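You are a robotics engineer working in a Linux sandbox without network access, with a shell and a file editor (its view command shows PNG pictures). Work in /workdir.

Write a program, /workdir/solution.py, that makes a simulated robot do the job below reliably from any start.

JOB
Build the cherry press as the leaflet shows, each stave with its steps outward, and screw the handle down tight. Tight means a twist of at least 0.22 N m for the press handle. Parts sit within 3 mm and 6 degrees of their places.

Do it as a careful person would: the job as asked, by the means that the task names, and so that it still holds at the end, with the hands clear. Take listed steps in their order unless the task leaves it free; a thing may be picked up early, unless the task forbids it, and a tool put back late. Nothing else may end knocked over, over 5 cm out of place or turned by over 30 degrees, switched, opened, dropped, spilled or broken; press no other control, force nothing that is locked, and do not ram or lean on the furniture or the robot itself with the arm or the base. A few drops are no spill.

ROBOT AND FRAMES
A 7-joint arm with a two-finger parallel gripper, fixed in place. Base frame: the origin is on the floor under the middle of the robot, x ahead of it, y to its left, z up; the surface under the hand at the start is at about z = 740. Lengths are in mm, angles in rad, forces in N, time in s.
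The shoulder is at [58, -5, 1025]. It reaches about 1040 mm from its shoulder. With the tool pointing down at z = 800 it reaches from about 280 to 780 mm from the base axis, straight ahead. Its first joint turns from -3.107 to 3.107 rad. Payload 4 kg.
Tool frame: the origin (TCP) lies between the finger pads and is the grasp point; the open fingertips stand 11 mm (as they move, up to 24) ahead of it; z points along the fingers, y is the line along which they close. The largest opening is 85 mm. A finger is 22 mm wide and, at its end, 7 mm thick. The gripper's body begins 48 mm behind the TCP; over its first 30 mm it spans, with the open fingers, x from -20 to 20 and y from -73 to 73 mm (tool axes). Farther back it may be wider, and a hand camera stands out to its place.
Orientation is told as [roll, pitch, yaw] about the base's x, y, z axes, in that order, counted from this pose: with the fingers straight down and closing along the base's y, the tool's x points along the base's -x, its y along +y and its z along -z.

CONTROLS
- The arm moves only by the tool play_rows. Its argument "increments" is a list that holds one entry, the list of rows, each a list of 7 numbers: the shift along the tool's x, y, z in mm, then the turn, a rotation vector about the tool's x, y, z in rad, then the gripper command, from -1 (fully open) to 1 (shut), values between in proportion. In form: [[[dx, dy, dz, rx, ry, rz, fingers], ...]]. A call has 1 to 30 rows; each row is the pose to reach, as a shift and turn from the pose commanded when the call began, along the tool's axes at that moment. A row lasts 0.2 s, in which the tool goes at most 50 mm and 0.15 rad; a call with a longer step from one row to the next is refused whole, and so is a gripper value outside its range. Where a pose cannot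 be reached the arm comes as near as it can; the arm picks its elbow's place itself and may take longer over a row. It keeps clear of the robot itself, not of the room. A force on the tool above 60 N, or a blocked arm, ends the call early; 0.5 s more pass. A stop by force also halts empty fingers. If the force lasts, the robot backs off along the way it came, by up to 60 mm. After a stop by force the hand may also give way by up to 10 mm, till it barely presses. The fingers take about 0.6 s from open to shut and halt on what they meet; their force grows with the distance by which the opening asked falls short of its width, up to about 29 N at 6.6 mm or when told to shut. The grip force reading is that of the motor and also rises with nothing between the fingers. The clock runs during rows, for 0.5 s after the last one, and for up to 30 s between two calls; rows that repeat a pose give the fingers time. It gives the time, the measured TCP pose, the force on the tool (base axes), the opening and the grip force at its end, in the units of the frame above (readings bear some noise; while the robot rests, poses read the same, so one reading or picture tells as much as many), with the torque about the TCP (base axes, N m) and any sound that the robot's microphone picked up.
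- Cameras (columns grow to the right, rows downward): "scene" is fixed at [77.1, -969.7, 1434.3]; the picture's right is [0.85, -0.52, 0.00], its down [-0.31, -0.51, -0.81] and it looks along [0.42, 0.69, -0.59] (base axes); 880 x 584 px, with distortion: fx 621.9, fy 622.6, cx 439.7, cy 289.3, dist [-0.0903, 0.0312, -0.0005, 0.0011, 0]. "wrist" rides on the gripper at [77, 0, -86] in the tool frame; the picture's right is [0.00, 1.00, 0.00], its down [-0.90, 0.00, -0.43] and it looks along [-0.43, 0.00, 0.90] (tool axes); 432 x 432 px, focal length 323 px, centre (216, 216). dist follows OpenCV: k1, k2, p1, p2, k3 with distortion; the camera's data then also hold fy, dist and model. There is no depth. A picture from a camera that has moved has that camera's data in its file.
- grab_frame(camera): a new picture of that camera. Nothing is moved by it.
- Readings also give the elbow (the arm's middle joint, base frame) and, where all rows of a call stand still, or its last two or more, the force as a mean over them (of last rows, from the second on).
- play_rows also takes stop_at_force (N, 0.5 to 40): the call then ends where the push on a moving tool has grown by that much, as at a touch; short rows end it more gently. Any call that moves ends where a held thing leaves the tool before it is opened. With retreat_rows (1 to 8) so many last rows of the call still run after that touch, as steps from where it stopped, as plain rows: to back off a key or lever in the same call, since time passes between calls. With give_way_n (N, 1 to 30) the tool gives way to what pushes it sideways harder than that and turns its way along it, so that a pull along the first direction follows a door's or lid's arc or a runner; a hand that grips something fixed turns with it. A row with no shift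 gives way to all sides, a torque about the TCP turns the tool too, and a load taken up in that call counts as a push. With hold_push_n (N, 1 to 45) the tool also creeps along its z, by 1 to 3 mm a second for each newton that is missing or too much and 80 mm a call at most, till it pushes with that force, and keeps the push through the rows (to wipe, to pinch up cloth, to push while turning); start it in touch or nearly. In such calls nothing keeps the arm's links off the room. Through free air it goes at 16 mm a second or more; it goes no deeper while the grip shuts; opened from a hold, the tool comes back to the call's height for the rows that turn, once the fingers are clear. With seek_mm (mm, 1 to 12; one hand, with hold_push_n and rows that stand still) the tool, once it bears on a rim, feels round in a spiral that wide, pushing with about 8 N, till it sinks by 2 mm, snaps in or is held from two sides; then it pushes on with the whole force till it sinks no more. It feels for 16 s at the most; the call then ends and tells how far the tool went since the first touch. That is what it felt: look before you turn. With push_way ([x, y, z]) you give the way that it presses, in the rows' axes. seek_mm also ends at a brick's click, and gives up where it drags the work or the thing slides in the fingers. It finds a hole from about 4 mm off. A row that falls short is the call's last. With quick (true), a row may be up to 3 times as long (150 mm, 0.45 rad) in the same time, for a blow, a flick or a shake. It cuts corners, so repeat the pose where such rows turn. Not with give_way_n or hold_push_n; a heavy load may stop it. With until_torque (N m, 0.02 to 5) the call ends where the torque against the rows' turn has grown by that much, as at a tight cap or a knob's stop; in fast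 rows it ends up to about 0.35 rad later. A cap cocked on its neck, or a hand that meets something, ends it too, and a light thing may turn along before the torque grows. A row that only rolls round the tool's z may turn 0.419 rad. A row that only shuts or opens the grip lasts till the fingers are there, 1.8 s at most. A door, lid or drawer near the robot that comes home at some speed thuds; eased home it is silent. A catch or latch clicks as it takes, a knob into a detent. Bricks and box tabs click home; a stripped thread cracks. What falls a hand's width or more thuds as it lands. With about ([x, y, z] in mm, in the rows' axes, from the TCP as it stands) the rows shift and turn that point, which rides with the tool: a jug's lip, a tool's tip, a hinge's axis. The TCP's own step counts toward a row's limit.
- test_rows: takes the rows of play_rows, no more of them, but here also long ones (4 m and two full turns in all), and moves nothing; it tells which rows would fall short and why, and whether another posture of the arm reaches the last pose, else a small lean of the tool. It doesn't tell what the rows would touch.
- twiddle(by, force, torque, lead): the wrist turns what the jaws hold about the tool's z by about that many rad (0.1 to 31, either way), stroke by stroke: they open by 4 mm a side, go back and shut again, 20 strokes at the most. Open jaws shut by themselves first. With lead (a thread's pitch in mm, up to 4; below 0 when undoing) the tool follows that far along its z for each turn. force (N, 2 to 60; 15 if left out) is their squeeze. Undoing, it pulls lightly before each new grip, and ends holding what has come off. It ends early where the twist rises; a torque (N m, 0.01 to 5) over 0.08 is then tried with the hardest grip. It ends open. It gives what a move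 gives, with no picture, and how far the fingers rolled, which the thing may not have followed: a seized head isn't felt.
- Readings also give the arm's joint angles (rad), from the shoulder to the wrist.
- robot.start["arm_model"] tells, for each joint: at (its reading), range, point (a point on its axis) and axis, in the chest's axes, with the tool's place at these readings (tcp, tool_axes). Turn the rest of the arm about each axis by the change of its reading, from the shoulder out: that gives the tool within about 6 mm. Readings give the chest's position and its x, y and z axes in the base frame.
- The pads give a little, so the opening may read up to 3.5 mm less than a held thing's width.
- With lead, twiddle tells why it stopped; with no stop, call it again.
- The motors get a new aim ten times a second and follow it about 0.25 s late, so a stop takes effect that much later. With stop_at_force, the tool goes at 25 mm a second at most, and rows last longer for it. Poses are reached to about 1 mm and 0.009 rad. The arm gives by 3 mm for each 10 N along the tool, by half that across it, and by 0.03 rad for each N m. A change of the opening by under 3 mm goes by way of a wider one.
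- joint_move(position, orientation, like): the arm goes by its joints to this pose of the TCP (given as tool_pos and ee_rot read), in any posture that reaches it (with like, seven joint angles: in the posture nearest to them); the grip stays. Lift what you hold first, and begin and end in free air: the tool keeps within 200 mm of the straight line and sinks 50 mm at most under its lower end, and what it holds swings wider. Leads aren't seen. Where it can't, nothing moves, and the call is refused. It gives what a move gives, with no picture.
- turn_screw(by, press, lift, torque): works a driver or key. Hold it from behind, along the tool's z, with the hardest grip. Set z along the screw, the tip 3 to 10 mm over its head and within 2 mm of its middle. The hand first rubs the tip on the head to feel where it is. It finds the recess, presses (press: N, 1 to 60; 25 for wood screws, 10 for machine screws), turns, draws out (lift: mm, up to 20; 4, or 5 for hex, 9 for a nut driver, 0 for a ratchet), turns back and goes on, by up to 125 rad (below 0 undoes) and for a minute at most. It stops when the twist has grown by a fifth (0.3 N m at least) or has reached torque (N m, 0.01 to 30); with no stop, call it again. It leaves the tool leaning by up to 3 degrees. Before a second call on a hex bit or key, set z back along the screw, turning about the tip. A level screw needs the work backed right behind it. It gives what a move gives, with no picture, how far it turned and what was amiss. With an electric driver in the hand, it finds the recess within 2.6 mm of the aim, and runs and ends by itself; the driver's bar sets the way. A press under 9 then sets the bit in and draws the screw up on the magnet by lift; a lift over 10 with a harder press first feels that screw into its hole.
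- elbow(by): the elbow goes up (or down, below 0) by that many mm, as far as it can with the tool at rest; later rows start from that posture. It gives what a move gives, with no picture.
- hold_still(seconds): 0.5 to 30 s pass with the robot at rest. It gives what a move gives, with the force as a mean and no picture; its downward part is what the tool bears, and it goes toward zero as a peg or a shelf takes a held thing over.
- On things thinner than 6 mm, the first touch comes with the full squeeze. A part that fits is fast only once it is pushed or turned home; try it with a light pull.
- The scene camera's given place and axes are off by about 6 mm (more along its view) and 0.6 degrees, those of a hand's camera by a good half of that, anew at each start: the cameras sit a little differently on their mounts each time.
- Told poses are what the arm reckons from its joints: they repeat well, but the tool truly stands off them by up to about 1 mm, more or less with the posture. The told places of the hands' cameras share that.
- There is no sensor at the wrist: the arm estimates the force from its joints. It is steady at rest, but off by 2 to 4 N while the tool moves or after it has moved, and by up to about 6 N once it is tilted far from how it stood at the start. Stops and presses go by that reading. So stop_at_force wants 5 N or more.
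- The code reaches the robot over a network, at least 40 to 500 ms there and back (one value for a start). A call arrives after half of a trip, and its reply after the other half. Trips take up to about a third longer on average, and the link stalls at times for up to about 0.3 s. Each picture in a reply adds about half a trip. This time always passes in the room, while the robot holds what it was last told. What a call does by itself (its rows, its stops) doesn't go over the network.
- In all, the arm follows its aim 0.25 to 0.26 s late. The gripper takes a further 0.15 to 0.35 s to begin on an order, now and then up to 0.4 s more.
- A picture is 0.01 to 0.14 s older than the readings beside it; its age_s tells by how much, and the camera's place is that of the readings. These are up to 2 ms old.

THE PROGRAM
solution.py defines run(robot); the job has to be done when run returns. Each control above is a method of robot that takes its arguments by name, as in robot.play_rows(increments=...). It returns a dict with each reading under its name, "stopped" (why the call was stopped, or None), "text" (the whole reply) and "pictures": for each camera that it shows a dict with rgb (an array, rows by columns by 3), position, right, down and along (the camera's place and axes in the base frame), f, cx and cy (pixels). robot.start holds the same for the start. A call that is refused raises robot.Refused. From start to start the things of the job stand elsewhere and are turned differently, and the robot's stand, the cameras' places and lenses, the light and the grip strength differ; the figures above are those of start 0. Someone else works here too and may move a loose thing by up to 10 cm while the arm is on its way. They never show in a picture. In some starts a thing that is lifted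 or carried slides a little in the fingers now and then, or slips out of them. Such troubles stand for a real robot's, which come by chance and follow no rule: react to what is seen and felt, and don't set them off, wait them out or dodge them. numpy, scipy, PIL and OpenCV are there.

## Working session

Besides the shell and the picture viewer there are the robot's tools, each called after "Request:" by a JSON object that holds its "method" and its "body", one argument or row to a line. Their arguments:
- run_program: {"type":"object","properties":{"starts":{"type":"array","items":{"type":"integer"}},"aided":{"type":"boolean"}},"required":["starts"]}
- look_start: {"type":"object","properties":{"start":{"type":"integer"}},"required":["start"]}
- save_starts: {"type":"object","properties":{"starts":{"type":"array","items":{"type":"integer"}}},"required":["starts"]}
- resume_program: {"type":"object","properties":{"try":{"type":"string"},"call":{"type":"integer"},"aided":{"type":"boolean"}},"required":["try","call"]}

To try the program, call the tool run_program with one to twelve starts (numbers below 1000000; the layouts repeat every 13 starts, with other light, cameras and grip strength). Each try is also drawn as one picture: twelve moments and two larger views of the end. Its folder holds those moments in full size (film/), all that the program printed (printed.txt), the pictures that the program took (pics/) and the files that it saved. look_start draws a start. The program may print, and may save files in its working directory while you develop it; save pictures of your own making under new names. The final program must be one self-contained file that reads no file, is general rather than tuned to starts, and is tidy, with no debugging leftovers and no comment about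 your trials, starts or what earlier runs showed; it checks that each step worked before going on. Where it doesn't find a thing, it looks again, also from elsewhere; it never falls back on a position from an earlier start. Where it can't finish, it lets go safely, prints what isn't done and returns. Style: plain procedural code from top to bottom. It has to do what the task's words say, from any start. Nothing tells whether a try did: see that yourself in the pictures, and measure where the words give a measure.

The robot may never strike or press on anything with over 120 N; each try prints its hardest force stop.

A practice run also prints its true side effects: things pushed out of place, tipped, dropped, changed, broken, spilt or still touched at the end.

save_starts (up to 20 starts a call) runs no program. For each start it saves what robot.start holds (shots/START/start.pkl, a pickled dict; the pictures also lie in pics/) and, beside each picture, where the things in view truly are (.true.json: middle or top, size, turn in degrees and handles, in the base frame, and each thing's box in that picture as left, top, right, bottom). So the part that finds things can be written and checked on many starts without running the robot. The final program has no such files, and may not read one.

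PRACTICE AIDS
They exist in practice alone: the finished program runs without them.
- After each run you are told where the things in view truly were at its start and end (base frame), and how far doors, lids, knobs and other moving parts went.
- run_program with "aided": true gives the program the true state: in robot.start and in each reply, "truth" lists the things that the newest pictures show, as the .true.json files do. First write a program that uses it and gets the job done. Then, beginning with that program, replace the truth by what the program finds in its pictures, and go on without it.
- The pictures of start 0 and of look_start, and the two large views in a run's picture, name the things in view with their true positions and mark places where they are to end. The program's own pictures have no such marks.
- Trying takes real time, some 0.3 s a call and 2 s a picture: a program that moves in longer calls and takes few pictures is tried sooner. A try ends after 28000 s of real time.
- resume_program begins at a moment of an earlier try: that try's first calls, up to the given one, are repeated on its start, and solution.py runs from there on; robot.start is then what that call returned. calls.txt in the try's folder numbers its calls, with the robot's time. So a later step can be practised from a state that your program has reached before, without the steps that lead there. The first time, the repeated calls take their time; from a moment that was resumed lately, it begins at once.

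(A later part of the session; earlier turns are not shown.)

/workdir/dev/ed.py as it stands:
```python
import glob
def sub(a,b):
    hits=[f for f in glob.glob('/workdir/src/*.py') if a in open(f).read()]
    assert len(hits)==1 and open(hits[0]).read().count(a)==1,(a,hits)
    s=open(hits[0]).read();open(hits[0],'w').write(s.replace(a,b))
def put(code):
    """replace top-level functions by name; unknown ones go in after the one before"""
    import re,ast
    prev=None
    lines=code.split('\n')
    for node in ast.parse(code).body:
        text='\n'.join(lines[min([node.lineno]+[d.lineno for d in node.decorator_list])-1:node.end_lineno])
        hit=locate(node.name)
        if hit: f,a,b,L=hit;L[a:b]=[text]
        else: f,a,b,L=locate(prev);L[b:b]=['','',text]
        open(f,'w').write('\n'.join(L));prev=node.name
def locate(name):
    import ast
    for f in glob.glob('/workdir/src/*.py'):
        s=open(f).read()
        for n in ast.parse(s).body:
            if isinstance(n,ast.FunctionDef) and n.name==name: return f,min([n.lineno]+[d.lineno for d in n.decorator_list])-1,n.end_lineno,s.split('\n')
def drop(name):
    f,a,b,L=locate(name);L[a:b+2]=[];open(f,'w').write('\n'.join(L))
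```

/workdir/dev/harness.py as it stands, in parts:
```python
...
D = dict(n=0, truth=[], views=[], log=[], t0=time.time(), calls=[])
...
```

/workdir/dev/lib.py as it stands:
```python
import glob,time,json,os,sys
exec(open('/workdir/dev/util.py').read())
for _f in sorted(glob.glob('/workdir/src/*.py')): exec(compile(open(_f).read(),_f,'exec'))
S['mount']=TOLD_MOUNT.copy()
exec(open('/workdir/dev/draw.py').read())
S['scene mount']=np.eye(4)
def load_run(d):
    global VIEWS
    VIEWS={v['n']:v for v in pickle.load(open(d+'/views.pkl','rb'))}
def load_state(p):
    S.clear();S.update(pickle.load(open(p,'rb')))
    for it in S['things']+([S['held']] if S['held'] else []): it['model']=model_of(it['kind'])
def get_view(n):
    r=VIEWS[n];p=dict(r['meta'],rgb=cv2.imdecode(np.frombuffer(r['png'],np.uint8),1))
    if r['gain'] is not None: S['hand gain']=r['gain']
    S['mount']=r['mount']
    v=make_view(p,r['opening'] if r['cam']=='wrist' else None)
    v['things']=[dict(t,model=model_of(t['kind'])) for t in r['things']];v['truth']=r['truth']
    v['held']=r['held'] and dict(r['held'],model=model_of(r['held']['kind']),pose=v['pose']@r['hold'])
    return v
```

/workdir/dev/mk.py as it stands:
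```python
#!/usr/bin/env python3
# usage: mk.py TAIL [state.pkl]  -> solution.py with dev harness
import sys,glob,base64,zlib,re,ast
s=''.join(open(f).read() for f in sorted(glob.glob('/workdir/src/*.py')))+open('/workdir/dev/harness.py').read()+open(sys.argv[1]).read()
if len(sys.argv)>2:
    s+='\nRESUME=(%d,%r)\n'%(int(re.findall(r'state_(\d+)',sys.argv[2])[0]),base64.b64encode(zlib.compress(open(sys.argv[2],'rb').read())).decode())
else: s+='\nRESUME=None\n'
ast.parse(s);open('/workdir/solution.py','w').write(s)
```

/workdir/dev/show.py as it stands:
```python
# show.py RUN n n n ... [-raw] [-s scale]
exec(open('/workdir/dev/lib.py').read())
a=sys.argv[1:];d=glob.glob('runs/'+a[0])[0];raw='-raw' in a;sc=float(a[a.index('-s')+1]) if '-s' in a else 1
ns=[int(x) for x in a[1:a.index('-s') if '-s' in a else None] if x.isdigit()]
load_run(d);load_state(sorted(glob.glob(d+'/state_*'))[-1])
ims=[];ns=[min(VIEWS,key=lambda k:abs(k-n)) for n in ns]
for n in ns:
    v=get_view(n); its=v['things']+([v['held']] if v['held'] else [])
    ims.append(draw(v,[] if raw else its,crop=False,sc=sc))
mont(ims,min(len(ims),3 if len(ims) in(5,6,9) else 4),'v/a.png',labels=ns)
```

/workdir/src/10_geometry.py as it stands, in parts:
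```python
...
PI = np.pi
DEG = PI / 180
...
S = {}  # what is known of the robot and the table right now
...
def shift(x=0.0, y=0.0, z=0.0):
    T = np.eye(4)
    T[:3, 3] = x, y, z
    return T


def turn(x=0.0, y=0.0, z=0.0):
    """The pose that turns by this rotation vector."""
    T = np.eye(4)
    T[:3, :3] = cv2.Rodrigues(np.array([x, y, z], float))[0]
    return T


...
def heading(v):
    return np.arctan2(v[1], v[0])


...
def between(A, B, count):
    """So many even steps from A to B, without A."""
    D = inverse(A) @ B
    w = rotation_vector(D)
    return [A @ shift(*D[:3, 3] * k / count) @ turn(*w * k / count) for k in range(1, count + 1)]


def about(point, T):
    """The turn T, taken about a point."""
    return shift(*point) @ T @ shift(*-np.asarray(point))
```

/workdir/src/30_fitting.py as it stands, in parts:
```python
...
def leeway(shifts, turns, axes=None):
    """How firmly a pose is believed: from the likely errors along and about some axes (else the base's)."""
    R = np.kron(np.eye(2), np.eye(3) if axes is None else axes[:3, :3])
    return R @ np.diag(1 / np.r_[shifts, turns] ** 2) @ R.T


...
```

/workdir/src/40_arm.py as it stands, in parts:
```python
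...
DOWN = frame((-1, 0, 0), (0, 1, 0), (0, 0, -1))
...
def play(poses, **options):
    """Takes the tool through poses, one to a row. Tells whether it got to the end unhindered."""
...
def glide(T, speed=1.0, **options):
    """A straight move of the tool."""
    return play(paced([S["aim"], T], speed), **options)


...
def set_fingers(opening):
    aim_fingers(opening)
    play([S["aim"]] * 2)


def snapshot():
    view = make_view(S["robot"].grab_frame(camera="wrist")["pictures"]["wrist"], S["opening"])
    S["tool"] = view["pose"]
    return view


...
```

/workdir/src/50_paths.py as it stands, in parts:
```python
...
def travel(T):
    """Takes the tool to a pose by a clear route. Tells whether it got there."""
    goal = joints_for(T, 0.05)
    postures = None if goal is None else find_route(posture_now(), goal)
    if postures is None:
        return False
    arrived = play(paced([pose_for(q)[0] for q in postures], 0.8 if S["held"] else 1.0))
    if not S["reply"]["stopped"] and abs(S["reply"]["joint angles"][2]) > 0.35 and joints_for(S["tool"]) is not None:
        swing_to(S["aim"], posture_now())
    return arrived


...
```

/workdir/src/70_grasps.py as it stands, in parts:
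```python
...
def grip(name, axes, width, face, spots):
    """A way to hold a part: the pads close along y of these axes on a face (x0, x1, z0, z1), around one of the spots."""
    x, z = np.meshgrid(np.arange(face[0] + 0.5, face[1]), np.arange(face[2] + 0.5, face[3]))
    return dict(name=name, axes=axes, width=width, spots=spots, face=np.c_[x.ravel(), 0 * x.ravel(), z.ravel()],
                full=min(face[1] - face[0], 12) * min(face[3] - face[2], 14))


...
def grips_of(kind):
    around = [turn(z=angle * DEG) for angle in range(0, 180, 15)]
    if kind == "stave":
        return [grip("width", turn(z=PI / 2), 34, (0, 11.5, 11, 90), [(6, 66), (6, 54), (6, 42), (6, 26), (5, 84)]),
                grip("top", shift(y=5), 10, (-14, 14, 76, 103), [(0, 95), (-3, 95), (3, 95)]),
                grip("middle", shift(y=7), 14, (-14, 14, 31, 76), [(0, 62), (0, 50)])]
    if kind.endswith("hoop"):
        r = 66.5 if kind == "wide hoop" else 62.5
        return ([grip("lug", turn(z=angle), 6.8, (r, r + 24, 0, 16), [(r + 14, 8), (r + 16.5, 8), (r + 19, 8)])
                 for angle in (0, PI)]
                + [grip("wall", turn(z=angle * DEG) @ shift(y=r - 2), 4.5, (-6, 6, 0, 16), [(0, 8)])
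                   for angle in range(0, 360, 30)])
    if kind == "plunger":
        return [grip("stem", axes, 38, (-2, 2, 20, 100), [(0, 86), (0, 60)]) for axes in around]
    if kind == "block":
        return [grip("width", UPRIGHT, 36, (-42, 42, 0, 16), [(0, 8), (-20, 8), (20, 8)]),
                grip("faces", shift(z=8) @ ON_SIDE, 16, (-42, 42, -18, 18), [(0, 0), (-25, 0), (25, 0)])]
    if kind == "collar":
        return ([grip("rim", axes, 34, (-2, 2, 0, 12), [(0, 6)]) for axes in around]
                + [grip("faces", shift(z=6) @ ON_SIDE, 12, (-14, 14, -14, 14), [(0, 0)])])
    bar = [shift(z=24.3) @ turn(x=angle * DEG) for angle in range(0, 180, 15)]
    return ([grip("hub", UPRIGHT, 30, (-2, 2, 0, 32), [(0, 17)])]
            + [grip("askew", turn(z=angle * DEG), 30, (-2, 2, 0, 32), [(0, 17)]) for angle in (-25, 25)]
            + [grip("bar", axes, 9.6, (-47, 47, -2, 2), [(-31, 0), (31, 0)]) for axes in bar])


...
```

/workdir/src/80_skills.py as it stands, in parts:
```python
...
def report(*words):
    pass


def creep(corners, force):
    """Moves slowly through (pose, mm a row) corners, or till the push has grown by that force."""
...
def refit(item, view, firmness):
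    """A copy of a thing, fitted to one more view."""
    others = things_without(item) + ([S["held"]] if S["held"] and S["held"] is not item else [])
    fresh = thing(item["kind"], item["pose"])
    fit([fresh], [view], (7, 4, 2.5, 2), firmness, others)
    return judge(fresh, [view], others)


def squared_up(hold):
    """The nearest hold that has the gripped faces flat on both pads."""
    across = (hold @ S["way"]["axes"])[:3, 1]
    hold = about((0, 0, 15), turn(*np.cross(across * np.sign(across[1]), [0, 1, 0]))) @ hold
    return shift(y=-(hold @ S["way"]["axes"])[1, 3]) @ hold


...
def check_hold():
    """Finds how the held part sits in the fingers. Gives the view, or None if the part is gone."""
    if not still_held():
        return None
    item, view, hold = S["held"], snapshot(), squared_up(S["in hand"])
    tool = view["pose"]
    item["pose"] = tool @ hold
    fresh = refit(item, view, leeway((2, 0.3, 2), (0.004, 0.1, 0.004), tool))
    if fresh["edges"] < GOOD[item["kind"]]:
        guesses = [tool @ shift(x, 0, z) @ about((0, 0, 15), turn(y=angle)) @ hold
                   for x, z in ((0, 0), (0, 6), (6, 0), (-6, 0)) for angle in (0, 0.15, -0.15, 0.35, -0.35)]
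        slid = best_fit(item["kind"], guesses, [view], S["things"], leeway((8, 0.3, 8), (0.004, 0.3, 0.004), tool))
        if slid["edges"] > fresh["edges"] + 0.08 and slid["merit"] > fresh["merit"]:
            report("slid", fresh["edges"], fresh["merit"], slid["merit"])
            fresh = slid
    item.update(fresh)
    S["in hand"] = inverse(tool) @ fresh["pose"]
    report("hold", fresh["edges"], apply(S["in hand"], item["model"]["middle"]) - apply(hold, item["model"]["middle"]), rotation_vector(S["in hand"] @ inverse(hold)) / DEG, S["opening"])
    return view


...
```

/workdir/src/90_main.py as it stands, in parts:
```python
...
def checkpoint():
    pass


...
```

```bash
cd /workdir; d=$(ls -d runs/* | tail -1); echo $d; cat $d/log.txt | cut -c1-150; cat /tmp/top.txt
```

```text
runs/009_start13
182 == checkpoint clock 308 real 139 cpu 0
186 plan handle e0.74 at[ 552. -670.  755.] d[-1.3  1.4 -0.8] tilt 1/0 (None askew 0.432)
188 pregrasp 0.831 0.816 [0.3 0.2 0.1]
192 hold 0.691 [ 2.  -0.3 -1.6] [ 0.5 -3.2 -0.9] 28.8
195 hold 0.738 [ 0.4 -0.5 -1.4] [ 0.5 -1.1 -0.8] 28.8
197   ! play_rows stopped in row 4: the force on the tool changed by as much as was asked; the commanded pose now lies on the row's line, as far along
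197 down [-0.  -0.6  3.8] [1.0, -0.8, 1.0]
198 hold 0.75 [-0.3 -0.6  0.4] [ 0.6  0.9 -1. ] 28.8
201 == checkpoint clock 340 real 157 cpu 3
205 plan handle e0.78 at[ 570. -505.  755.] d[-1.   0.7 -0.6] tilt 1/0 (pan hub 0.207)
207 pregrasp 0.799 0.51 [ 0.9 -0.4  0. ]
211 hold 0.698 [ 0.3 -0.1 -0.2] [ 0.1 -0.5 -0.1] 30.8
213 hold 0.696 [-0.3 -0.1  0.4] [ 0.  -0.2 -0.2] 30.8
213 fixture 0.84 [0.1 0.  0.2] [ 0.  -0.   0.1]
215 down [ 0.3 -0.2 -4. ] [0.1, -2.5, 0.3]
216 hold 0.653 [ 0.4 -0.1  0.2] [-0.1 -1.1  0.2] 30.8
216 == checkpoint clock 364 real 173 cpu 6
216 Traceback (most recent call last):
  File "solution.py", line 1754, in run
    dev_main(spy)
    ~~~~~~~~^^^^^
  File "solution.py", line 1773, in dev_main
    ok=play([about(ax,turn(z=-a))@T for a in np.linspace(0,PI/4,5)[1:]],until_torque=0.5);total+=45
  File "solution.py", line 583, in play
    reply = note(S["robot"].play_rows(increments=[rows], **options))
                 ~~~~~~~~~~~~~~~~~~~~^^^^^^^^^^^^^^^^^^^^^^^^^^^^^^
  File "solution.py", line 1721, in g
    out = f(**kw); D['n'] += 1
    return self._answer()
           ~~~~~~~~~~~~^^
Refused: row 1 steps farther than a row can; nothing moved

216 == checkpoint clock 364 real 173 cpu 6
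top - 15:59:26 up  1:53,  0 users,  load average: 0.06, 0.18, 0.16
Tasks: 82 total, 1 running, 81 sleep, 0 d-sleep, 0 stopped, 0 zombie
%Cpu(s):  0.0 us,  0.0 sy,  0.0 ni, 97.6 id,  2.4 wa,  0.0 hi,  0.0 si,  0.0 st 
MiB Mem :   3984.7 total,   3677.8 free,    367.9 used,    126.2 buff/cache     
MiB Swap:      0.0 total,      0.0 free,      0.0 used.   3616.8 avail Mem 

  PID USER      PR  NI    VIRT    RES    SHR S  %CPU  %MEM     TIME+ COMMAND
    1 root      10 -10   64872  12900   9900 S   0.0   0.3   0:14.81 process_a+
    2 root      20   0       0      0      0 S   0.0   0.0   0:00.00 kthreadd
    3 root      20   0       0      0      0 S   0.0   0.0   0:00.00 pool_work+
    4 root       0 -20       0      0      0 I   0.0   0.0   0:00.00 kworker/R+
    5 root       0 -20       0      0      0 I   0.0   0.0   0:00.00 kworker/R+
```

```bash
cd /workdir && grep '!' runs/009_start13/log.txt; python3 dev/show.py 009_start13 188 192 198 207 213 216 -s 1.1
```

```text
197   ! play_rows stopped in row 4: the force on the tool changed by as much as was asked; the commanded pose now lies on the row's line, as far along as the tool got 
```

View /workdir/v/a.png

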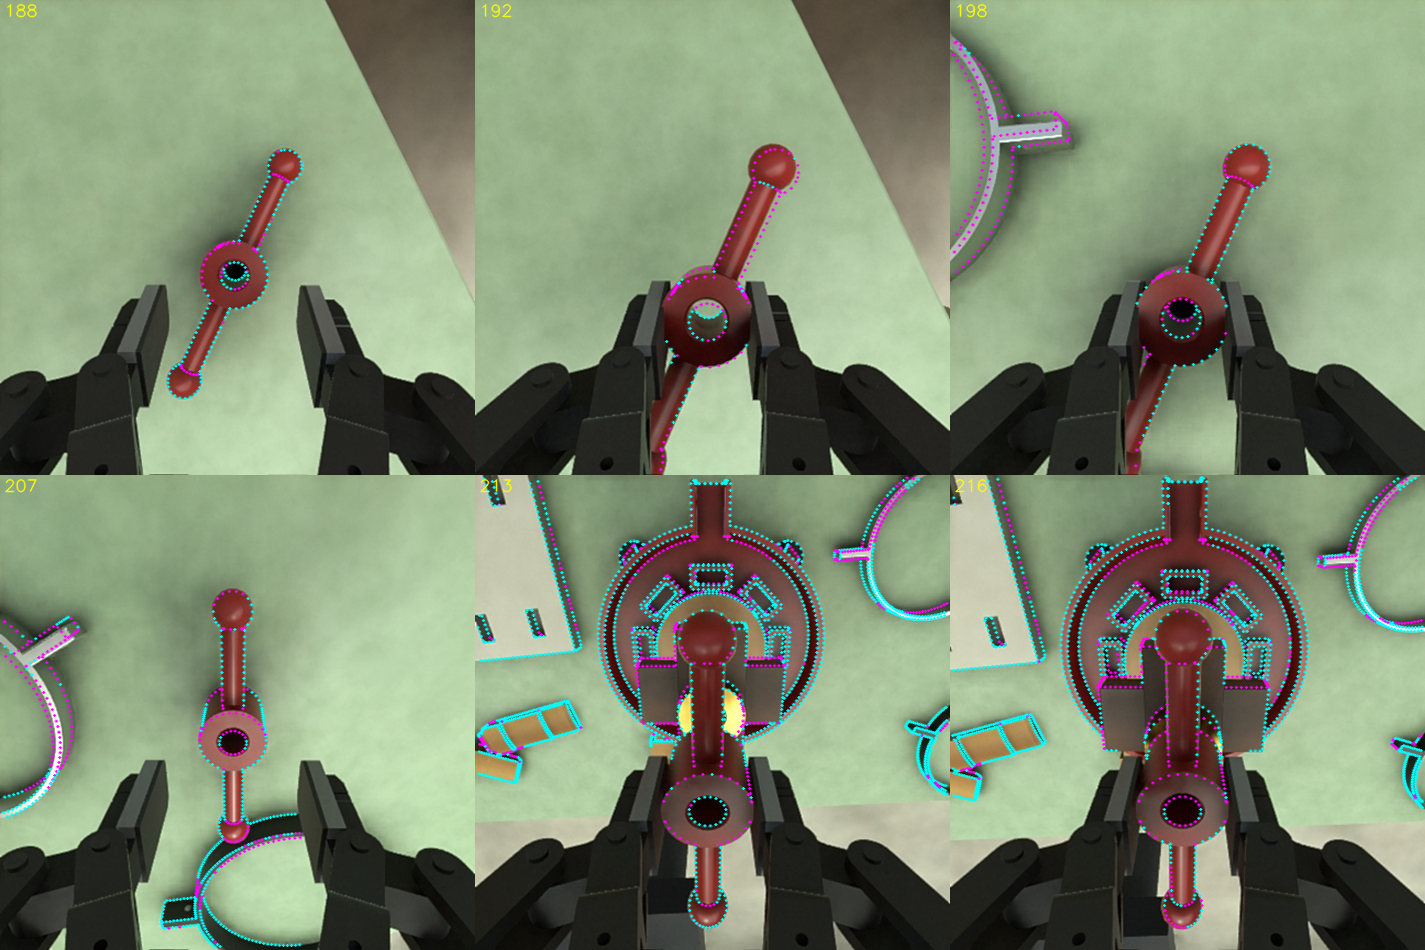

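```bash
cd /workdir && tail -2 runs/009_start13/calls.txt; python3 - <<'EOF'
exec(open('dev/ed.py').read())
sub('''full=min(face[1] - face[0], 12) * min(face[3] - face[2], 14))''','''full=min(face[1] - face[0], 12) * min(face[3] - face[2], 14), flat=min(x.shape) > 4)''')
sub('for angle in (-25, 25)]','for angle in (-22.5, 22.5)]')
sub('''    hold = about((0, 0, 15), turn(*np.cross(across * np.sign(across[1]), [0, 1, 0]))) @ hold
''','''    if S["way"]["flat"]:
        hold = about((0, 0, 15), turn(*np.cross(across * np.sign(across[1]), [0, 1, 0]))) @ hold
''')
sub('''    tool = view["pose"]
''','''    tool, play_of = view["pose"], 0.004 if S["way"]["flat"] else 0.08
''')
sub('(0.004, 0.1, 0.004), tool','(play_of, 0.1, play_of), tool');sub('(0.004, 0.3, 0.004), tool','(play_of, 0.3, play_of), tool')
sub('''    if not S["reply"]["stopped"] and abs(S["reply"]["joint angles"][2])''','''    S["aim"] = between(S["aim"], S["tool"], 3)[0]
    if not S["reply"]["stopped"] and abs(S["reply"]["joint angles"][2])''')
EOF
sed -i 's/play_of/slack/g' src/80_skills.py
cat > dev/t3.py <<'EOF'
def dev_main(robot):
    ax=(S['aim']@S['in hand'])[:3,3]
    for k in range(8):
        creep([(shift(z=-2)@S['aim'],2)],9)
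        report('dn',(S['tool']@S['in hand'])[:3,3],S['reply']['force'])
        if S['reply']['force'][2]>4: break
    total=0
    for stroke in range(14):
        for k in range(2):
            T=S['aim'].copy();T[2,3]=S['tool'][2,3]-3
            ok=play([about(ax,turn(z=-a))@T for a in np.linspace(0,PI/2,13)[1:]],until_torque=0.45);total+=90
            report('turn',total,(S['tool']@S['in hand'])[:3,3],S['reply']['force'],S['reply']['moment'],S['reply']['joint angles'][6],S['opening'])
            if not ok: break
        if not ok: break
        play([S['tool']]);set_fingers(50);T=S['aim']
        play([shift(z=15)@T,shift(z=32)@T]+[shift(z=32)@T@turn(z=-a) for a in np.linspace(0,PI,10)]+[shift(z=z)@about(ax,turn(z=PI))@T for z in (32,32,15,0)])
        if stroke<2: snapshot()
        set_fingers(0)
    snapshot();checkpoint()
    for k in range(10):
        play([about(ax,turn(z=-0.04))@S['aim']]*3)
        report('tight',heading(S['tool'][:,0])/DEG,S['tool'][:3,3],S['reply']['moment'],S['opening'],[t['yaw'] for t in D['truth'] if 'stave' not in t['name'] and 'hoop' not in t['name']])
    snapshot()
    play([S['tool']]);set_fingers(50);glide(shift(z=60)@S['aim']);snapshot()
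EOF
dev/mk.py dev/t3.py runs/009_start13/state_0216.pkl
```

```text
215 364.3 s play_rows
216 364.4 s grab_frame
```

Request:
{"method": "resume_program", "body": {
  "try": "009_start13",
  "call": 216,
  "aided": true
}}

```text
start 13: the program ran to its end; ended at 508 s after 64 calls; force stops 0; side effects: none; picture: runs/010_start13/film.png
truly, at the start (base frame, mm): cherry press pan middle [592.0, -177.0, 844.0], turned 87.0 degrees; oak stave middle [455.0, 108.0, 747.0], turned 154.0 degrees; oak stave middle [771.0, -98.0, 749.0], turned 105.0 degrees; oak stave middle [783.0, 82.0, 749.0], turned 43.0 degrees; oak stave middle [485.0, 33.0, 749.0], turned 13.0 degrees; oak stave middle [466.0, 166.0, 763.0], turned -16.0 degrees; oak stave middle [665.0, 247.0, 749.0], turned -113.0 degrees; oak stave middle [830.0, 86.0, 757.0], turned -59.0 degrees; oak stave middle [423.0, -117.0, 749.0], turned -93.0 degrees; wide hoop middle [433.0, -476.0, 748.0], turned 70.0 degrees; narrow hoop middle [645.0, -380.0, 748.0], turned -90.0 degrees; pressing plunger middle [724.0, -582.0, 790.0], turned -76.0 degrees; spacer block middle [387.0, 131.0, 748.0], turned 178.0 degrees; spacer block middle [492.0, 317.0, 748.0], turned -156.0 degrees; thrust collar middle [411.0, -260.0, 746.0], turned -64.0 degrees; press handle middle [553.0, -671.0, 756.0], turned 128.0 degrees
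truly, at the end (base frame, mm): cherry press pan middle [592.0, -177.0, 844.0], turned 87.0 degrees; oak stave middle [455.0, 108.0, 747.0], turned 154.0 degrees; oak stave middle [771.0, -98.0, 749.0], turned 105.0 degrees; oak stave middle [783.0, 82.0, 749.0], turned 43.0 degrees; oak stave middle [485.0, 33.0, 749.0], turned 13.0 degrees; oak stave middle [466.0, 166.0, 763.0], turned -16.0 degrees; oak stave middle [665.0, 247.0, 749.0], turned -113.0 degrees; oak stave middle [830.0, 86.0, 757.0], turned -59.0 degrees; oak stave middle [423.0, -117.0, 749.0], turned -93.0 degrees; wide hoop middle [433.0, -476.0, 748.0], turned 70.0 degrees; narrow hoop middle [645.0, -380.0, 748.0], turned -90.0 degrees; pressing plunger middle [577.0, -176.0, 840.0], turned 8.0 degrees; spacer block middle [577.0, -176.0, 898.0], turned 87.0 degrees; spacer block middle [578.0, -176.0, 914.0], turned 177.0 degrees; thrust collar middle [578.0, -176.0, 928.0], turned -33.0 degrees; press handle middle [578.0, -176.0, 952.0], turned 178.0 degrees
Traceback (most recent call last):
  File "solution.py", line 1756, in run
    dev_main(spy)
    ~~~~~~~~^^^^^
  File "solution.py", line 1778, in dev_main
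    play([shift(z=15)@T,shift(z=32)@T]+[shift(z=32)@T@turn(z=-a) for a in np.linspace(0,PI,10)]+[shift(z=z)@about(ax,turn(z=PI))@T for z in (32,32,15,0)])
    ~~~~^^^^^^^^^^^^^^^^^^^^^^^^^^^^^^^^^^^^^^^^^^^^^^^^^^^^^^^^^^^^^^^^^^^^^^^^^^^^^^^^^^^^^^^^^^^^^^^^^^^^^^^^^^^^^^^^^^^^^^^^^^^^^^^^^^^^^^^^^^^^^^^^^^
  File "solution.py", line 583, in play
    reply = note(S["robot"].play_rows(increments=[rows], **options))
                 ~~~~~~~~~~~~~~~~~~~~^^^^^^^^^^^^^^^^^^^^^^^^^^^^^^
  File "solution.py", line 1723, in g
    out = f(**kw); D['n'] += 1
Refused: row 13 steps farther than a row can; nothing moved

calls 279 real 134 cpu 1
```

```bash
cd /workdir; d=$(ls -d runs/* | tail -1); echo $d; cat $d/log.txt | cut -c1-200
```

```text
runs/010_start13
218 dn [ 577.5 -175.7  943.4] [0.2, -2.6, 3.2]
219 dn [ 577.6 -175.7  943.4] [-0.3, -2.5, 6.4]
220 turn 90 [ 578.1 -175.5  943.1] [0.8, -2.3, 4.5] [0.25, -0.32, -0.01] -1.04 30.8
221 turn 180 [ 578.2 -176.2  942.6] [2.3, -2.5, 1.6] [-0.02, -0.51, 0.0] -2.44 30.8
227 turn 270 [ 578.4 -174.   942. ] [-1.6, -0.9, 6.9] [0.0, -0.2, 0.01] -1.74 30.8
228 turn 360 [ 580.  -175.8  941.5] [1.8, -1.7, 2.4] [0.16, -0.07, -0.03] -3.06 30.8
234 turn 450 [ 578.2 -172.1  940.5] [-0.6, -2.4, 5.5] [0.18, -0.15, -0.02] -1.68 30.8
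235 turn 540 [ 581.7 -176.   940.3] [-1.7, -2.2, 3.4] [0.22, -0.36, -0.12] -3.03 30.8
240 turn 630 [ 578.2 -170.4  939.6] [-0.8, -2.1, 4.9] [0.33, -0.15, 0.05] -1.66 30.8
241 turn 720 [ 583.4 -176.1  938.9] [1.0, -0.9, 3.7] [-0.1, 0.04, -0.18] -3.02 30.8
246 turn 810 [ 578.3 -168.6  938. ] [-1.4, -2.3, 4.2] [0.26, -0.31, 0.07] -1.65 30.8
247 turn 900 [ 585.1 -176.2  937.5] [1.5, -1.0, 4.7] [-0.02, -0.02, 0.13] -3 30.8
252 turn 990 [ 578.5 -167.   936.6] [-2.3, -2.8, 4.9] [0.47, -0.46, -0.09] -1.62 30.8
253 turn 1080 [ 586.9 -176.7  936.2] [1.5, 0.0, 4.0] [0.16, -0.3, -0.06] -2.99 30.8
258 turn 1170 [ 579.3 -163.1  935.3] [-2.5, 0.5, 4.8] [0.44, -0.28, -0.04] -1.65 29.1
259 turn 1260 [ 590.8 -177.1  935.3] [4.1, -2.6, 3.6] [0.28, -0.48, -0.12] -3 29.1
264 turn 1350 [ 578.7 -157.6  934.7] [-2.4, 2.0, 4.1] [0.52, 0.06, -0.36] -1.58 24.8
265 turn 1440 [ 596.8 -176.4  934.2] [9.2, -1.4, 1.6] [0.09, -0.16, -0.17] -2.96 24
270 turn 1530 [ 578.9 -153.9  933.2] [-3.3, 1.0, 4.2] [-0.11, -0.35, -0.13] -1.64 21.6
271 turn 1620 [ 599.6 -176.6  932.8] [4.6, -0.6, 3.1] [0.22, 0.21, -0.09] -2.99 21.6
276 turn 1710 [ 579.  -150.7  932.4] [-1.5, 2.3, 4.2] [0.11, -0.26, -0.05] -1.72 10
277 turn 1800 [ 602.5 -176.7  931.9] [5.1, -0.9, 1.2] [-0.12, 0.07, -0.02] -3.05 10
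279 Traceback (most recent call last):
  File "solution.py", line 1756, in run
    dev_main(spy)
    ~~~~~~~~^^^^^
  File "solution.py", line 1778, in dev_main
    play([shift(z=15)@T,shift(z=32)@T]+[shift(z=32)@T@turn(z=-a) for a in np.linspace(0,PI,10)]+[shift(z=z)@about(ax,turn(z=PI))@T for z in (32,32,15,0)])
    ~~~~^^^^^^^^^^^^^^^^^^^^^^^^^^^^^^^^^^^^^^^^^^^^^^^^^^^^^^^^^^^^^^^^^^^^^^^^^^^^^^^^^^^^^^^^^^^^^^^^^^^^^^^^^^^^^^^^^^^^^^^^^^^^^^^^^^^^^^^^^^^^^^^^^^
  File "solution.py", line 583, in play
    reply = note(S["robot"].play_rows(increments=[rows], **options))
                 ~~~~~~~~~~~~~~~~~~~~^^^^^^^^^^^^^^^^^^^^^^^^^^^^^^
  File "solution.py", line 1723, in g
    out = f(**kw); D['n'] += 1
    return self._answer()
           ~~~~~~~~~~~~^^
Refused: row 13 steps farther than a row can; nothing moved

279 == checkpoint clock 507 real 134 cpu 1
```

```bash
cd /workdir && cat > dev/t3.py <<'EOF'
def dev_main(robot):
    ax=np.array([578.2,-175.9,0])
    creep([(shift(z=-3)@S['aim'],2)],9)
    total=0
    for stroke in range(9):
        T=S['aim'].copy();T[2,3]=S['tool'][2,3]-2
        ok=play([shift(z=-a*2.5/2/PI)@about(ax,turn(z=-a))@T for a in np.linspace(0,PI,25 if stroke<6 else 61)[1:]],until_torque=0.5 if stroke<6 else 0.25);total+=180
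        report('turn',total,S['tool'][:3,3],S['reply']['force'],S['reply']['moment'],S['reply']['joint angles'][6],S['opening'])
        if not ok: break
        play([S['tool']]);set_fingers(50);T=shift(*ax[:2],S['tool'][2,3])@turn(z=heading(-S['tool'][:,0]))@DOWN
        play([shift(z=15)@T,shift(z=32)@T]+[shift(z=32)@T@turn(z=-a) for a in np.linspace(0,PI,10)]+[shift(z=z)@T@turn(z=-PI) for z in (32,32,15,0)])
        set_fingers(0)
    snapshot();checkpoint()
    for k in range(16):
        play([about(ax,turn(z=-0.03*(k>0)))@S['aim']]*4)
        report('tight',heading(S['aim'][:,0])/DEG,round(heading(S['tool'][:,0])/DEG,1),S['tool'][:3,3],S['reply']['moment'],S['opening'],[t['yaw'] for t in D['truth'] if 'stave' not in t['name'] and 'hoop' not in t['name']],S['reply']['text'].split('chest axes')[1][60:])
    snapshot()
    play([S['tool']]);set_fingers(50);glide(shift(z=60)@S['aim']);snapshot()
EOF
dev/mk.py dev/t3.py runs/009_start13/state_0216.pkl
```

```text
(no output)
```

Request:
{"method": "resume_program", "body": {
  "try": "009_start13",
  "call": 216,
  "aided": true
}}

```text
start 13: the program ran to its end; ended at 547 s after 72 calls; force stops 0; side effects: none; picture: runs/011_start13/film.png
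truly, at the start (base frame, mm): cherry press pan middle [592.0, -177.0, 844.0], turned 87.0 degrees; oak stave middle [455.0, 108.0, 747.0], turned 154.0 degrees; oak stave middle [771.0, -98.0, 749.0], turned 105.0 degrees; oak stave middle [783.0, 82.0, 749.0], turned 43.0 degrees; oak stave middle [485.0, 33.0, 749.0], turned 13.0 degrees; oak stave middle [466.0, 166.0, 763.0], turned -16.0 degrees; oak stave middle [665.0, 247.0, 749.0], turned -113.0 degrees; oak stave middle [830.0, 86.0, 757.0], turned -59.0 degrees; oak stave middle [423.0, -117.0, 749.0], turned -93.0 degrees; wide hoop middle [433.0, -476.0, 748.0], turned 70.0 degrees; narrow hoop middle [645.0, -380.0, 748.0], turned -90.0 degrees; pressing plunger middle [724.0, -582.0, 790.0], turned -76.0 degrees; spacer block middle [387.0, 131.0, 748.0], turned 178.0 degrees; spacer block middle [492.0, 317.0, 748.0], turned -156.0 degrees; thrust collar middle [411.0, -260.0, 746.0], turned -64.0 degrees; press handle middle [553.0, -671.0, 756.0], turned 128.0 degrees
truly, at the end (base frame, mm): cherry press pan middle [592.0, -177.0, 844.0], turned 87.0 degrees; oak stave middle [455.0, 108.0, 747.0], turned 154.0 degrees; oak stave middle [771.0, -98.0, 749.0], turned 105.0 degrees; oak stave middle [783.0, 82.0, 749.0], turned 43.0 degrees; oak stave middle [485.0, 33.0, 749.0], turned 13.0 degrees; oak stave middle [466.0, 166.0, 763.0], turned -16.0 degrees; oak stave middle [665.0, 247.0, 749.0], turned -113.0 degrees; oak stave middle [830.0, 86.0, 757.0], turned -59.0 degrees; oak stave middle [423.0, -117.0, 749.0], turned -93.0 degrees; wide hoop middle [433.0, -476.0, 748.0], turned 70.0 degrees; narrow hoop middle [645.0, -380.0, 748.0], turned -90.0 degrees; pressing plunger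 middle [578.0, -176.0, 840.0], turned 7.0 degrees; spacer block middle [578.0, -175.0, 898.0], turned 73.0 degrees; spacer block middle [580.0, -176.0, 914.0], turned 145.0 degrees; thrust collar middle [579.0, -176.0, 928.0], turned -171.0 degrees; press handle middle [578.0, -176.0, 953.0], turned -25.0 degrees
calls 288 real 172 cpu 1
```

```bash
cd /workdir; d=$(ls -d runs/* | tail -1); echo $d; cat $d/log.txt | cut -c1-200
```

```text
runs/011_start13
219 turn 180 [ 579.4 -175.7  975.9] [-2.3, -0.8, 3.2] [0.18, 0.03, 0.08] -2.44 30.8
224 turn 360 [ 577.1 -175.4  973.9] [-2.5, -1.5, 6.2] [0.3, -0.11, -0.22] -3.06 30.8
229 turn 540 [ 577.6 -175.6  971.5] [-2.9, -1.6, 6.6] [0.21, -0.09, 0.03] -3.04 30.8
234 turn 720 [ 577.3 -175.7  969. ] [-1.6, -2.8, 5.5] [0.49, -0.07, -0.03] -3.03 30.8
239 turn 900 [ 578.1 -175.7  967.1] [-2.9, 0.2, 4.8] [-0.11, -0.09, -0.06] -3 30.8
244 turn 1080 [ 577.2 -175.6  964. ] [-2.1, -1.5, 5.2] [0.3, -0.2, 0.13] -3.05 30.8
250 turn 1260 [ 577.5 -175.6  960.9] [-1.7, -1.5, 4.4] [0.48, 0.17, -0.17] -3.04 30.8
256 turn 1440 [ 577.6 -175.6  957.9] [-1.6, -2.0, 4.4] [0.38, 0.0, 0.06] -3.02 30.8
262 turn 1620 [ 577.3 -175.6  956. ] [-1.3, -0.7, 7.6] [0.01, -0.13, 0.06] -3.05 30.8
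267 == checkpoint clock 521 real 133 cpu 1
268 tight -3.61 -3.9 [ 578.  -175.7  956.3] [0.19, -0.01, -0.22] 30.8 [87.0, 8.0, 77.0, 156.0, -146.0, 0.0] 
269 tight -5.33 -5.3 [ 578.1 -175.7  956.3] [0.15, -0.2, -0.11] 30.8 [87.0, 8.0, 77.0, 156.0, -147.0, -2.0] 
270 tight -7.05 -6.8 [ 578.  -175.6  956.3] [0.02, 0.0, -0.02] 30.8 [87.0, 8.0, 77.0, 155.0, -149.0, -3.0] 
271 tight -8.77 -8.5 [ 578.  -175.7  956.3] [-0.24, 0.1, -0.06] 30.8 [87.0, 7.0, 76.0, 154.0, -150.0, -5.0] 
272 tight -10.5 -10.2 [ 578.  -175.7  956.3] [-0.08, -0.15, -0.06] 30.8 [87.0, 7.0, 76.0, 153.0, -152.0, -6.0] 
273 tight -12.2 -12.1 [ 578.  -175.7  956.3] [0.01, -0.13, -0.01] 30.8 [87.0, 7.0, 75.0, 153.0, -154.0, -8.0] 
274 tight -13.9 -13.7 [ 578.  -175.7  956.3] [0.24, -0.13, -0.03] 30.8 [87.0, 7.0, 75.0, 152.0, -156.0, -10.0] 
275 tight -15.6 -15.6 [ 578.  -175.7  956.3] [0.13, -0.12, -0.01] 30.8 [87.0, 7.0, 75.0, 151.0, -157.0, -12.0] 
276 tight -17.4 -17.1 [ 578.  -175.7  956.3] [0.35, -0.32, -0.08] 30.8 [87.0, 7.0, 75.0, 151.0, -159.0, -13.0] 
277 tight -19.1 -19 [ 578.  -175.7  956.3] [0.2, -0.31, -0.25] 30.8 [87.0, 7.0, 75.0, 150.0, -161.0, -15.0] 
278 tight -20.8 -20.5 [ 578.  -175.8  956.3] [0.08, -0.23, -0.27] 30.8 [87.0, 7.0, 75.0, 150.0, -162.0, -17.0] 
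279 tight -22.5 -22.5 [ 578.  -175.8  956.3] [0.38, -0.21, -0.16] 30.8 [87.0, 7.0, 74.0, 149.0, -164.0, -19.0] 
280 tight -24.2 -24.1 [ 577.9 -175.7  956.3] [0.39, -0.3, -0.16] 30.8 [87.0, 7.0, 74.0, 148.0, -166.0, -20.0] 
281 tight -26 -25.8 [ 577.9 -175.7  956.3] [0.29, -0.44, -0.18] 30.8 [87.0, 7.0, 74.0, 148.0, -167.0, -22.0] 
282 tight -27.7 -27.5 [ 577.9 -175.8  956.3] [0.22, -0.36, -0.14] 30.8 [87.0, 7.0, 74.0, 147.0, -169.0, -23.0] 
283 tight -29.4 -29.5 [ 578.  -175.8  956.3] [-0.04, -0.11, -0.08] 30.8 [87.0, 7.0, 73.0, 146.0, -171.0, -25.0] 
288 == checkpoint clock 547 real 172 cpu 1
```

```bash
cd /workdir && cat > dev/t3.py <<'EOF'
def dev_main(robot):
    ax=np.array([578.0,-175.8,0]);h=S['held']
    creep([(shift(z=-3)@S['aim'],2)],9)
    total=0;z0=S['tool'][2,3]
    tr=lambda:[(t['centre'][2],t['yaw']) for t in D['truth'] if 'handle' in t['name']]+[t['yaw'] for t in D['truth'] if t['name'].split()[-1] in('pan','block','collar')]
    for stroke in range(16):
        T=S['aim']
        ok=play([shift(z=-a*1.5/2/PI)@about(ax,turn(z=-a))@T for a in np.linspace(0,PI,25 if stroke<11 else 61)[1:]],until_torque=0.5 if stroke<11 else 0.2);total+=180
        report('turn',total,S['tool'][:3,3],S['reply']['force'],S['reply']['moment'][2],S['opening'],tr())
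        if not ok: break
        h['pose']=S['tool']@S['in hand']
        set_fingers(50);T=shift(*ax[:2],z0-total/240)@turn(z=heading(-S['tool'][:,0]))@DOWN
        play([shift(z=15)@T,shift(z=32)@T]+[shift(z=32)@T@turn(z=-a) for a in np.linspace(0,PI,10)]+[shift(z=32)@T@turn(z=-PI)])
        if stroke%2:
            f=refit(h,snapshot(),leeway((2,2,3),(0.002,0.002,0.2)));report('   seen',f['edges'],f['pose'][:3,3])
        play([shift(z=z)@T@turn(z=-PI) for z in (15,0)])
        set_fingers(0)
    checkpoint()
    for k in range(14):
        play([about(ax,turn(z=-0.04*(k>0)))@S['aim']]*2)
        m=[robot.hold_still(seconds=0.5)['moment'][2] for _ in range(3)]
        report('tight',heading(S['aim'][:,0])/DEG,round(heading(S['tool'][:,0])/DEG,1),m,S['opening'],tr(),S['reply']['text'].split('chest axes')[1].split(']]')[1])
    play([S['tool']]);set_fingers(50);glide(shift(z=60)@S['aim']);snapshot()
EOF
dev/mk.py dev/t3.py runs/009_start13/state_0216.pkl
```

```text
(no output)
```

Request:
{"method": "resume_program", "body": {
  "try": "009_start13",
  "call": 216,
  "aided": true
}}

```text
start 13: the program ran to its end; ended at 608 s after 130 calls; force stops 0; side effects: none; picture: runs/012_start13/film.png
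truly, at the start (base frame, mm): cherry press pan middle [592.0, -177.0, 844.0], turned 87.0 degrees; oak stave middle [455.0, 108.0, 747.0], turned 154.0 degrees; oak stave middle [771.0, -98.0, 749.0], turned 105.0 degrees; oak stave middle [783.0, 82.0, 749.0], turned 43.0 degrees; oak stave middle [485.0, 33.0, 749.0], turned 13.0 degrees; oak stave middle [466.0, 166.0, 763.0], turned -16.0 degrees; oak stave middle [665.0, 247.0, 749.0], turned -113.0 degrees; oak stave middle [830.0, 86.0, 757.0], turned -59.0 degrees; oak stave middle [423.0, -117.0, 749.0], turned -93.0 degrees; wide hoop middle [433.0, -476.0, 748.0], turned 70.0 degrees; narrow hoop middle [645.0, -380.0, 748.0], turned -90.0 degrees; pressing plunger middle [724.0, -582.0, 790.0], turned -76.0 degrees; spacer block middle [387.0, 131.0, 748.0], turned 178.0 degrees; spacer block middle [492.0, 317.0, 748.0], turned -156.0 degrees; thrust collar middle [411.0, -260.0, 746.0], turned -64.0 degrees; press handle middle [553.0, -671.0, 756.0], turned 128.0 degrees
truly, at the end (base frame, mm): cherry press pan middle [592.0, -177.0, 844.0], turned 87.0 degrees; oak stave middle [455.0, 108.0, 747.0], turned 154.0 degrees; oak stave middle [771.0, -98.0, 749.0], turned 105.0 degrees; oak stave middle [783.0, 82.0, 749.0], turned 43.0 degrees; oak stave middle [485.0, 33.0, 749.0], turned 13.0 degrees; oak stave middle [466.0, 166.0, 763.0], turned -16.0 degrees; oak stave middle [665.0, 247.0, 749.0], turned -113.0 degrees; oak stave middle [830.0, 86.0, 757.0], turned -59.0 degrees; oak stave middle [423.0, -117.0, 749.0], turned -93.0 degrees; wide hoop middle [433.0, -476.0, 748.0], turned 70.0 degrees; narrow hoop middle [645.0, -380.0, 748.0], turned -90.0 degrees; pressing plunger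 middle [577.0, -176.0, 840.0], turned 8.0 degrees; spacer block middle [577.0, -176.0, 898.0], turned 87.0 degrees; spacer block middle [578.0, -176.0, 914.0], turned 177.0 degrees; thrust collar middle [578.0, -176.0, 928.0], turned -33.0 degrees; press handle middle [578.0, -176.0, 950.0], turned 150.0 degrees
calls 346 real 226 cpu 1
```

```bash
cd /workdir; d=$(ls -d runs/* | tail -1); echo $d; cat $d/log.txt | cut -c1-200
```

```text
runs/012_start13
219 turn 180 [ 579.3 -175.6  975.9] [-0.8, -1.7, 3.5] 0.08 30.8 [(959.0, -3.0), 87.0, 87.0, 177.0, -33.0]
224 turn 360 [ 577.6 -175.7  974.4] [-2.8, -2.3, 1.3] -0.21 30.8 [(959.0, 177.0), 87.0, 87.0, 177.0, -33.0]
227    seen 0.685 [ 578.8 -175.5  943.9]
230 turn 540 [ 578.  -175.7  973.6] [-1.1, 0.1, 1.1] -0.11 30.8 [(958.0, -3.0), 87.0, 87.0, 177.0, -33.0]
235 turn 720 [ 577.7 -175.5  973. ] [-1.7, -4.1, 1.3] -0.02 30.8 [(957.0, 177.0), 87.0, 87.0, 177.0, -33.0]
238    seen 0.681 [ 578.9 -175.3  942.4]
241 turn 900 [ 577.8 -175.6  972. ] [-0.8, -1.0, 0.8] -0.13 30.8 [(956.0, -3.0), 87.0, 87.0, 177.0, -33.0]
246 turn 1080 [ 577.3 -175.7  971.2] [-1.5, -1.6, 0.6] -0.08 30.8 [(955.0, 177.0), 87.0, 87.0, 177.0, -33.0]
249    seen 0.686 [ 578.7 -175.4  940.3]
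252 turn 1260 [ 577.7 -175.6  970.8] [-3.9, -1.8, 0.3] -0.01 30.8 [(954.0, -3.0), 87.0, 87.0, 177.0, -33.0]
257 turn 1440 [ 578.2 -175.7  969.2] [-1.5, 0.0, 1.0] -0.12 30.8 [(954.0, 177.0), 87.0, 87.0, 177.0, -33.0]
260    seen 0.7 [ 578.8 -175.5  938.7]
263 turn 1620 [ 577.6 -175.6  968.8] [-1.5, -0.8, 1.2] -0.03 30.8 [(953.0, -4.0), 87.0, 87.0, 177.0, -33.0]
268 turn 1800 [ 578.  -175.7  967.9] [-0.8, 0.0, -0.6] 0.04 30.8 [(952.0, 177.0), 87.0, 87.0, 177.0, -33.0]
271    seen 0.684 [ 578.9 -175.3  937.3]
274 turn 1980 [ 577.8 -175.7  967. ] [-2.6, -2.6, 0.3] 0.02 30.8 [(951.0, -3.0), 87.0, 87.0, 177.0, -33.0]
280 turn 2160 [ 577.8 -175.4  966.2] [-0.9, -0.6, 1.4] -0.18 30.8 [(950.0, 178.0), 87.0, 87.0, 177.0, -33.0]
283    seen 0.684 [ 578.7 -175.4  935.5]
286   ! play_rows stopped in row 9: the torque grew by the amount asked; the commanded pose is now the measured one 
286 turn 2340 [ 578.3 -175.5  966.8] [-0.6, 1.4, 0.2] -0.16 30.8 [(950.0, 158.0), 87.0, 87.0, 177.0, -33.0]
286 == checkpoint clock 544 real 144 cpu 1
290 tight -24.2 -24 [0.01, 0.11, -0.01] 30.8 [(950.0, 158.0), 87.0, 87.0, 177.0, -33.0] 
294 tight -26.5 -25.6 [0.11, 0.15, 0.0] 30.8 [(950.0, 157.0), 87.0, 87.0, 177.0, -33.0] 
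298 tight -28.8 -28.1 [0.17, 0.19, 0.13] 30.8 [(950.0, 157.0), 87.0, 87.0, 177.0, -33.0] 
302 tight -31.1 -30.3 [0.19, 0.13, 0.09] 30.8 [(950.0, 157.0), 87.0, 87.0, 177.0, -33.0] 
306 tight -33.4 -32.9 [0.1, 0.09, 0.06] 30.4 [(950.0, 157.0), 87.0, 87.0, 177.0, -33.0] 
310 tight -35.7 -35 [0.02, -0.06, 0.01] 30.4 [(950.0, 157.0), 87.0, 87.0, 177.0, -33.0] 
314 tight -38 -37.4 [-0.08, -0.08, 0.0] 30 [(950.0, 157.0), 87.0, 87.0, 177.0, -33.0] 
318 tight -40.3 -39.6 [-0.05, -0.06, -0.11] 29.6 [(950.0, 157.0), 87.0, 87.0, 177.0, -33.0] 
322 tight -42.5 -42.1 [-0.16, -0.15, -0.18] 29.1 [(950.0, 157.0), 87.0, 87.0, 177.0, -33.0] 
326 tight -44.8 -44.5 [-0.21, -0.22, -0.23] 28.8 [(950.0, 157.0), 87.0, 87.0, 177.0, -33.0] 
330 tight -47.1 -46.2 [0.04, 0.05, -0.03] 28.4 [(950.0, 156.0), 87.0, 87.0, 177.0, -33.0] 
334 tight -49.4 -48.5 [0.0, 0.01, 0.03] 28.8 [(950.0, 154.0), 87.0, 87.0, 177.0, -33.0] 
338 tight -51.7 -50.5 [0.16, 0.11, 0.12] 28.8 [(950.0, 152.0), 87.0, 87.0, 177.0, -33.0] 
342 tight -54 -52.9 [0.16, 0.17, 0.13] 28.8 [(950.0, 150.0), 87.0, 87.0, 177.0, -33.0] 
346 == checkpoint clock 608 real 226 cpu 1
```

```bash
cd /workdir && cat > dev/t3.py <<'EOF'
def dev_main(robot):
    ax=np.array([578.0,-175.8,0]);S['aim']=S['tool']
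    tr=lambda:[(t['centre'][2],t['yaw']) for t in D['truth'] if 'handle' in t['name']]+[t['yaw'] for t in D['truth'] if t['name'].split()[-1] in('pan','block','collar')]
    for k in range(26):
        play([about(ax,turn(z=-a))@S['aim'] for a in (0.04,0.08,0.12,0.12)])
        report('tight',round(heading(S['tool'][:,0])/DEG,1),S['reply']['moment'][2],S['opening'],tr(),S['reply']['text'].split('chest axes')[1].split(']]')[1])
        if S['reply']['moment'][2]>2: break
    play([S['tool']]);set_fingers(50);glide(shift(z=60)@S['aim']);snapshot()
EOF
dev/mk.py dev/t3.py runs/012_start13/state_0286.pkl
```

```text
(no output)
```

Request:
{"method": "resume_program", "body": {
  "try": "012_start13",
  "call": 342,
  "aided": true
}}

```text
start 13: the program ran to its end; ended at 621 s after 13 calls; force stops 0; side effects: none; picture: runs/013_start13/film.png
truly, at the start (base frame, mm): cherry press pan middle [592.0, -177.0, 844.0], turned 87.0 degrees; oak stave middle [455.0, 108.0, 747.0], turned 154.0 degrees; oak stave middle [771.0, -98.0, 749.0], turned 105.0 degrees; oak stave middle [783.0, 82.0, 749.0], turned 43.0 degrees; oak stave middle [485.0, 33.0, 749.0], turned 13.0 degrees; oak stave middle [466.0, 166.0, 763.0], turned -16.0 degrees; oak stave middle [665.0, 247.0, 749.0], turned -113.0 degrees; oak stave middle [830.0, 86.0, 757.0], turned -59.0 degrees; oak stave middle [423.0, -117.0, 749.0], turned -93.0 degrees; wide hoop middle [433.0, -476.0, 748.0], turned 70.0 degrees; narrow hoop middle [645.0, -380.0, 748.0], turned -90.0 degrees; pressing plunger middle [724.0, -582.0, 790.0], turned -76.0 degrees; spacer block middle [387.0, 131.0, 748.0], turned 178.0 degrees; spacer block middle [492.0, 317.0, 748.0], turned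 -156.0 degrees; thrust collar middle [411.0, -260.0, 746.0], turned -64.0 degrees; press handle middle [553.0, -671.0, 756.0], turned 128.0 degrees
truly, at the end (base frame, mm): cherry press pan middle [592.0, -177.0, 844.0], turned 87.0 degrees; oak stave middle [455.0, 108.0, 747.0], turned 154.0 degrees; oak stave middle [771.0, -98.0, 749.0], turned 105.0 degrees; oak stave middle [783.0, 82.0, 749.0], turned 43.0 degrees; oak stave middle [485.0, 33.0, 749.0], turned 13.0 degrees; oak stave middle [466.0, 166.0, 763.0], turned -16.0 degrees; oak stave middle [665.0, 247.0, 749.0], turned -113.0 degrees; oak stave middle [830.0, 86.0, 757.0], turned -59.0 degrees; oak stave middle [423.0, -117.0, 749.0], turned -93.0 degrees; wide hoop middle [433.0, -476.0, 748.0], turned 70.0 degrees; narrow hoop middle [645.0, -380.0, 748.0], turned -90.0 degrees; pressing plunger middle [578.0, -175.0, 840.0], turned 8.0 degrees; spacer block middle [577.0, -176.0, 898.0], turned 86.0 degrees; spacer block middle [578.0, -176.0, 914.0], turned 177.0 degrees; thrust collar middle [578.0, -175.0, 928.0], turned -34.0 degrees; press handle middle [578.0, -176.0, 950.0], turned 120.0 degrees
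calls 299 real 483 cpu 1
```

```bash
cd /workdir; d=$(ls -d runs/* | tail -1); echo $d; cat $d/log.txt | cut -c1-200
```

```text
runs/013_start13
288 tight -59.4 0.57 28.8 [(950.0, 144.0), 87.0, 87.0, 177.0, -33.0] 
289 tight -66.4 0.3 30 [(950.0, 144.0), 87.0, 87.0, 177.0, -34.0] 
290 tight -73.6 0.38 30.8 [(950.0, 143.0), 87.0, 87.0, 177.0, -34.0] 
291 tight -79.9 0.47 31.2 [(950.0, 140.0), 87.0, 87.0, 177.0, -34.0] 
292 tight -86.2 0.97 31.6 [(950.0, 134.0), 87.0, 87.0, 177.0, -34.0] 
293 tight -92.1 1.43 31.6 [(950.0, 129.0), 87.0, 87.0, 177.0, -34.0] 
294 tight -98.3 1.94 32.5 [(950.0, 123.0), 87.0, 87.0, 177.0, -34.0] 
295 tight -105 2.05 35.2 [(950.0, 120.0), 87.0, 86.0, 177.0, -34.0] 
299 == checkpoint clock 621 real 483 cpu 1
```

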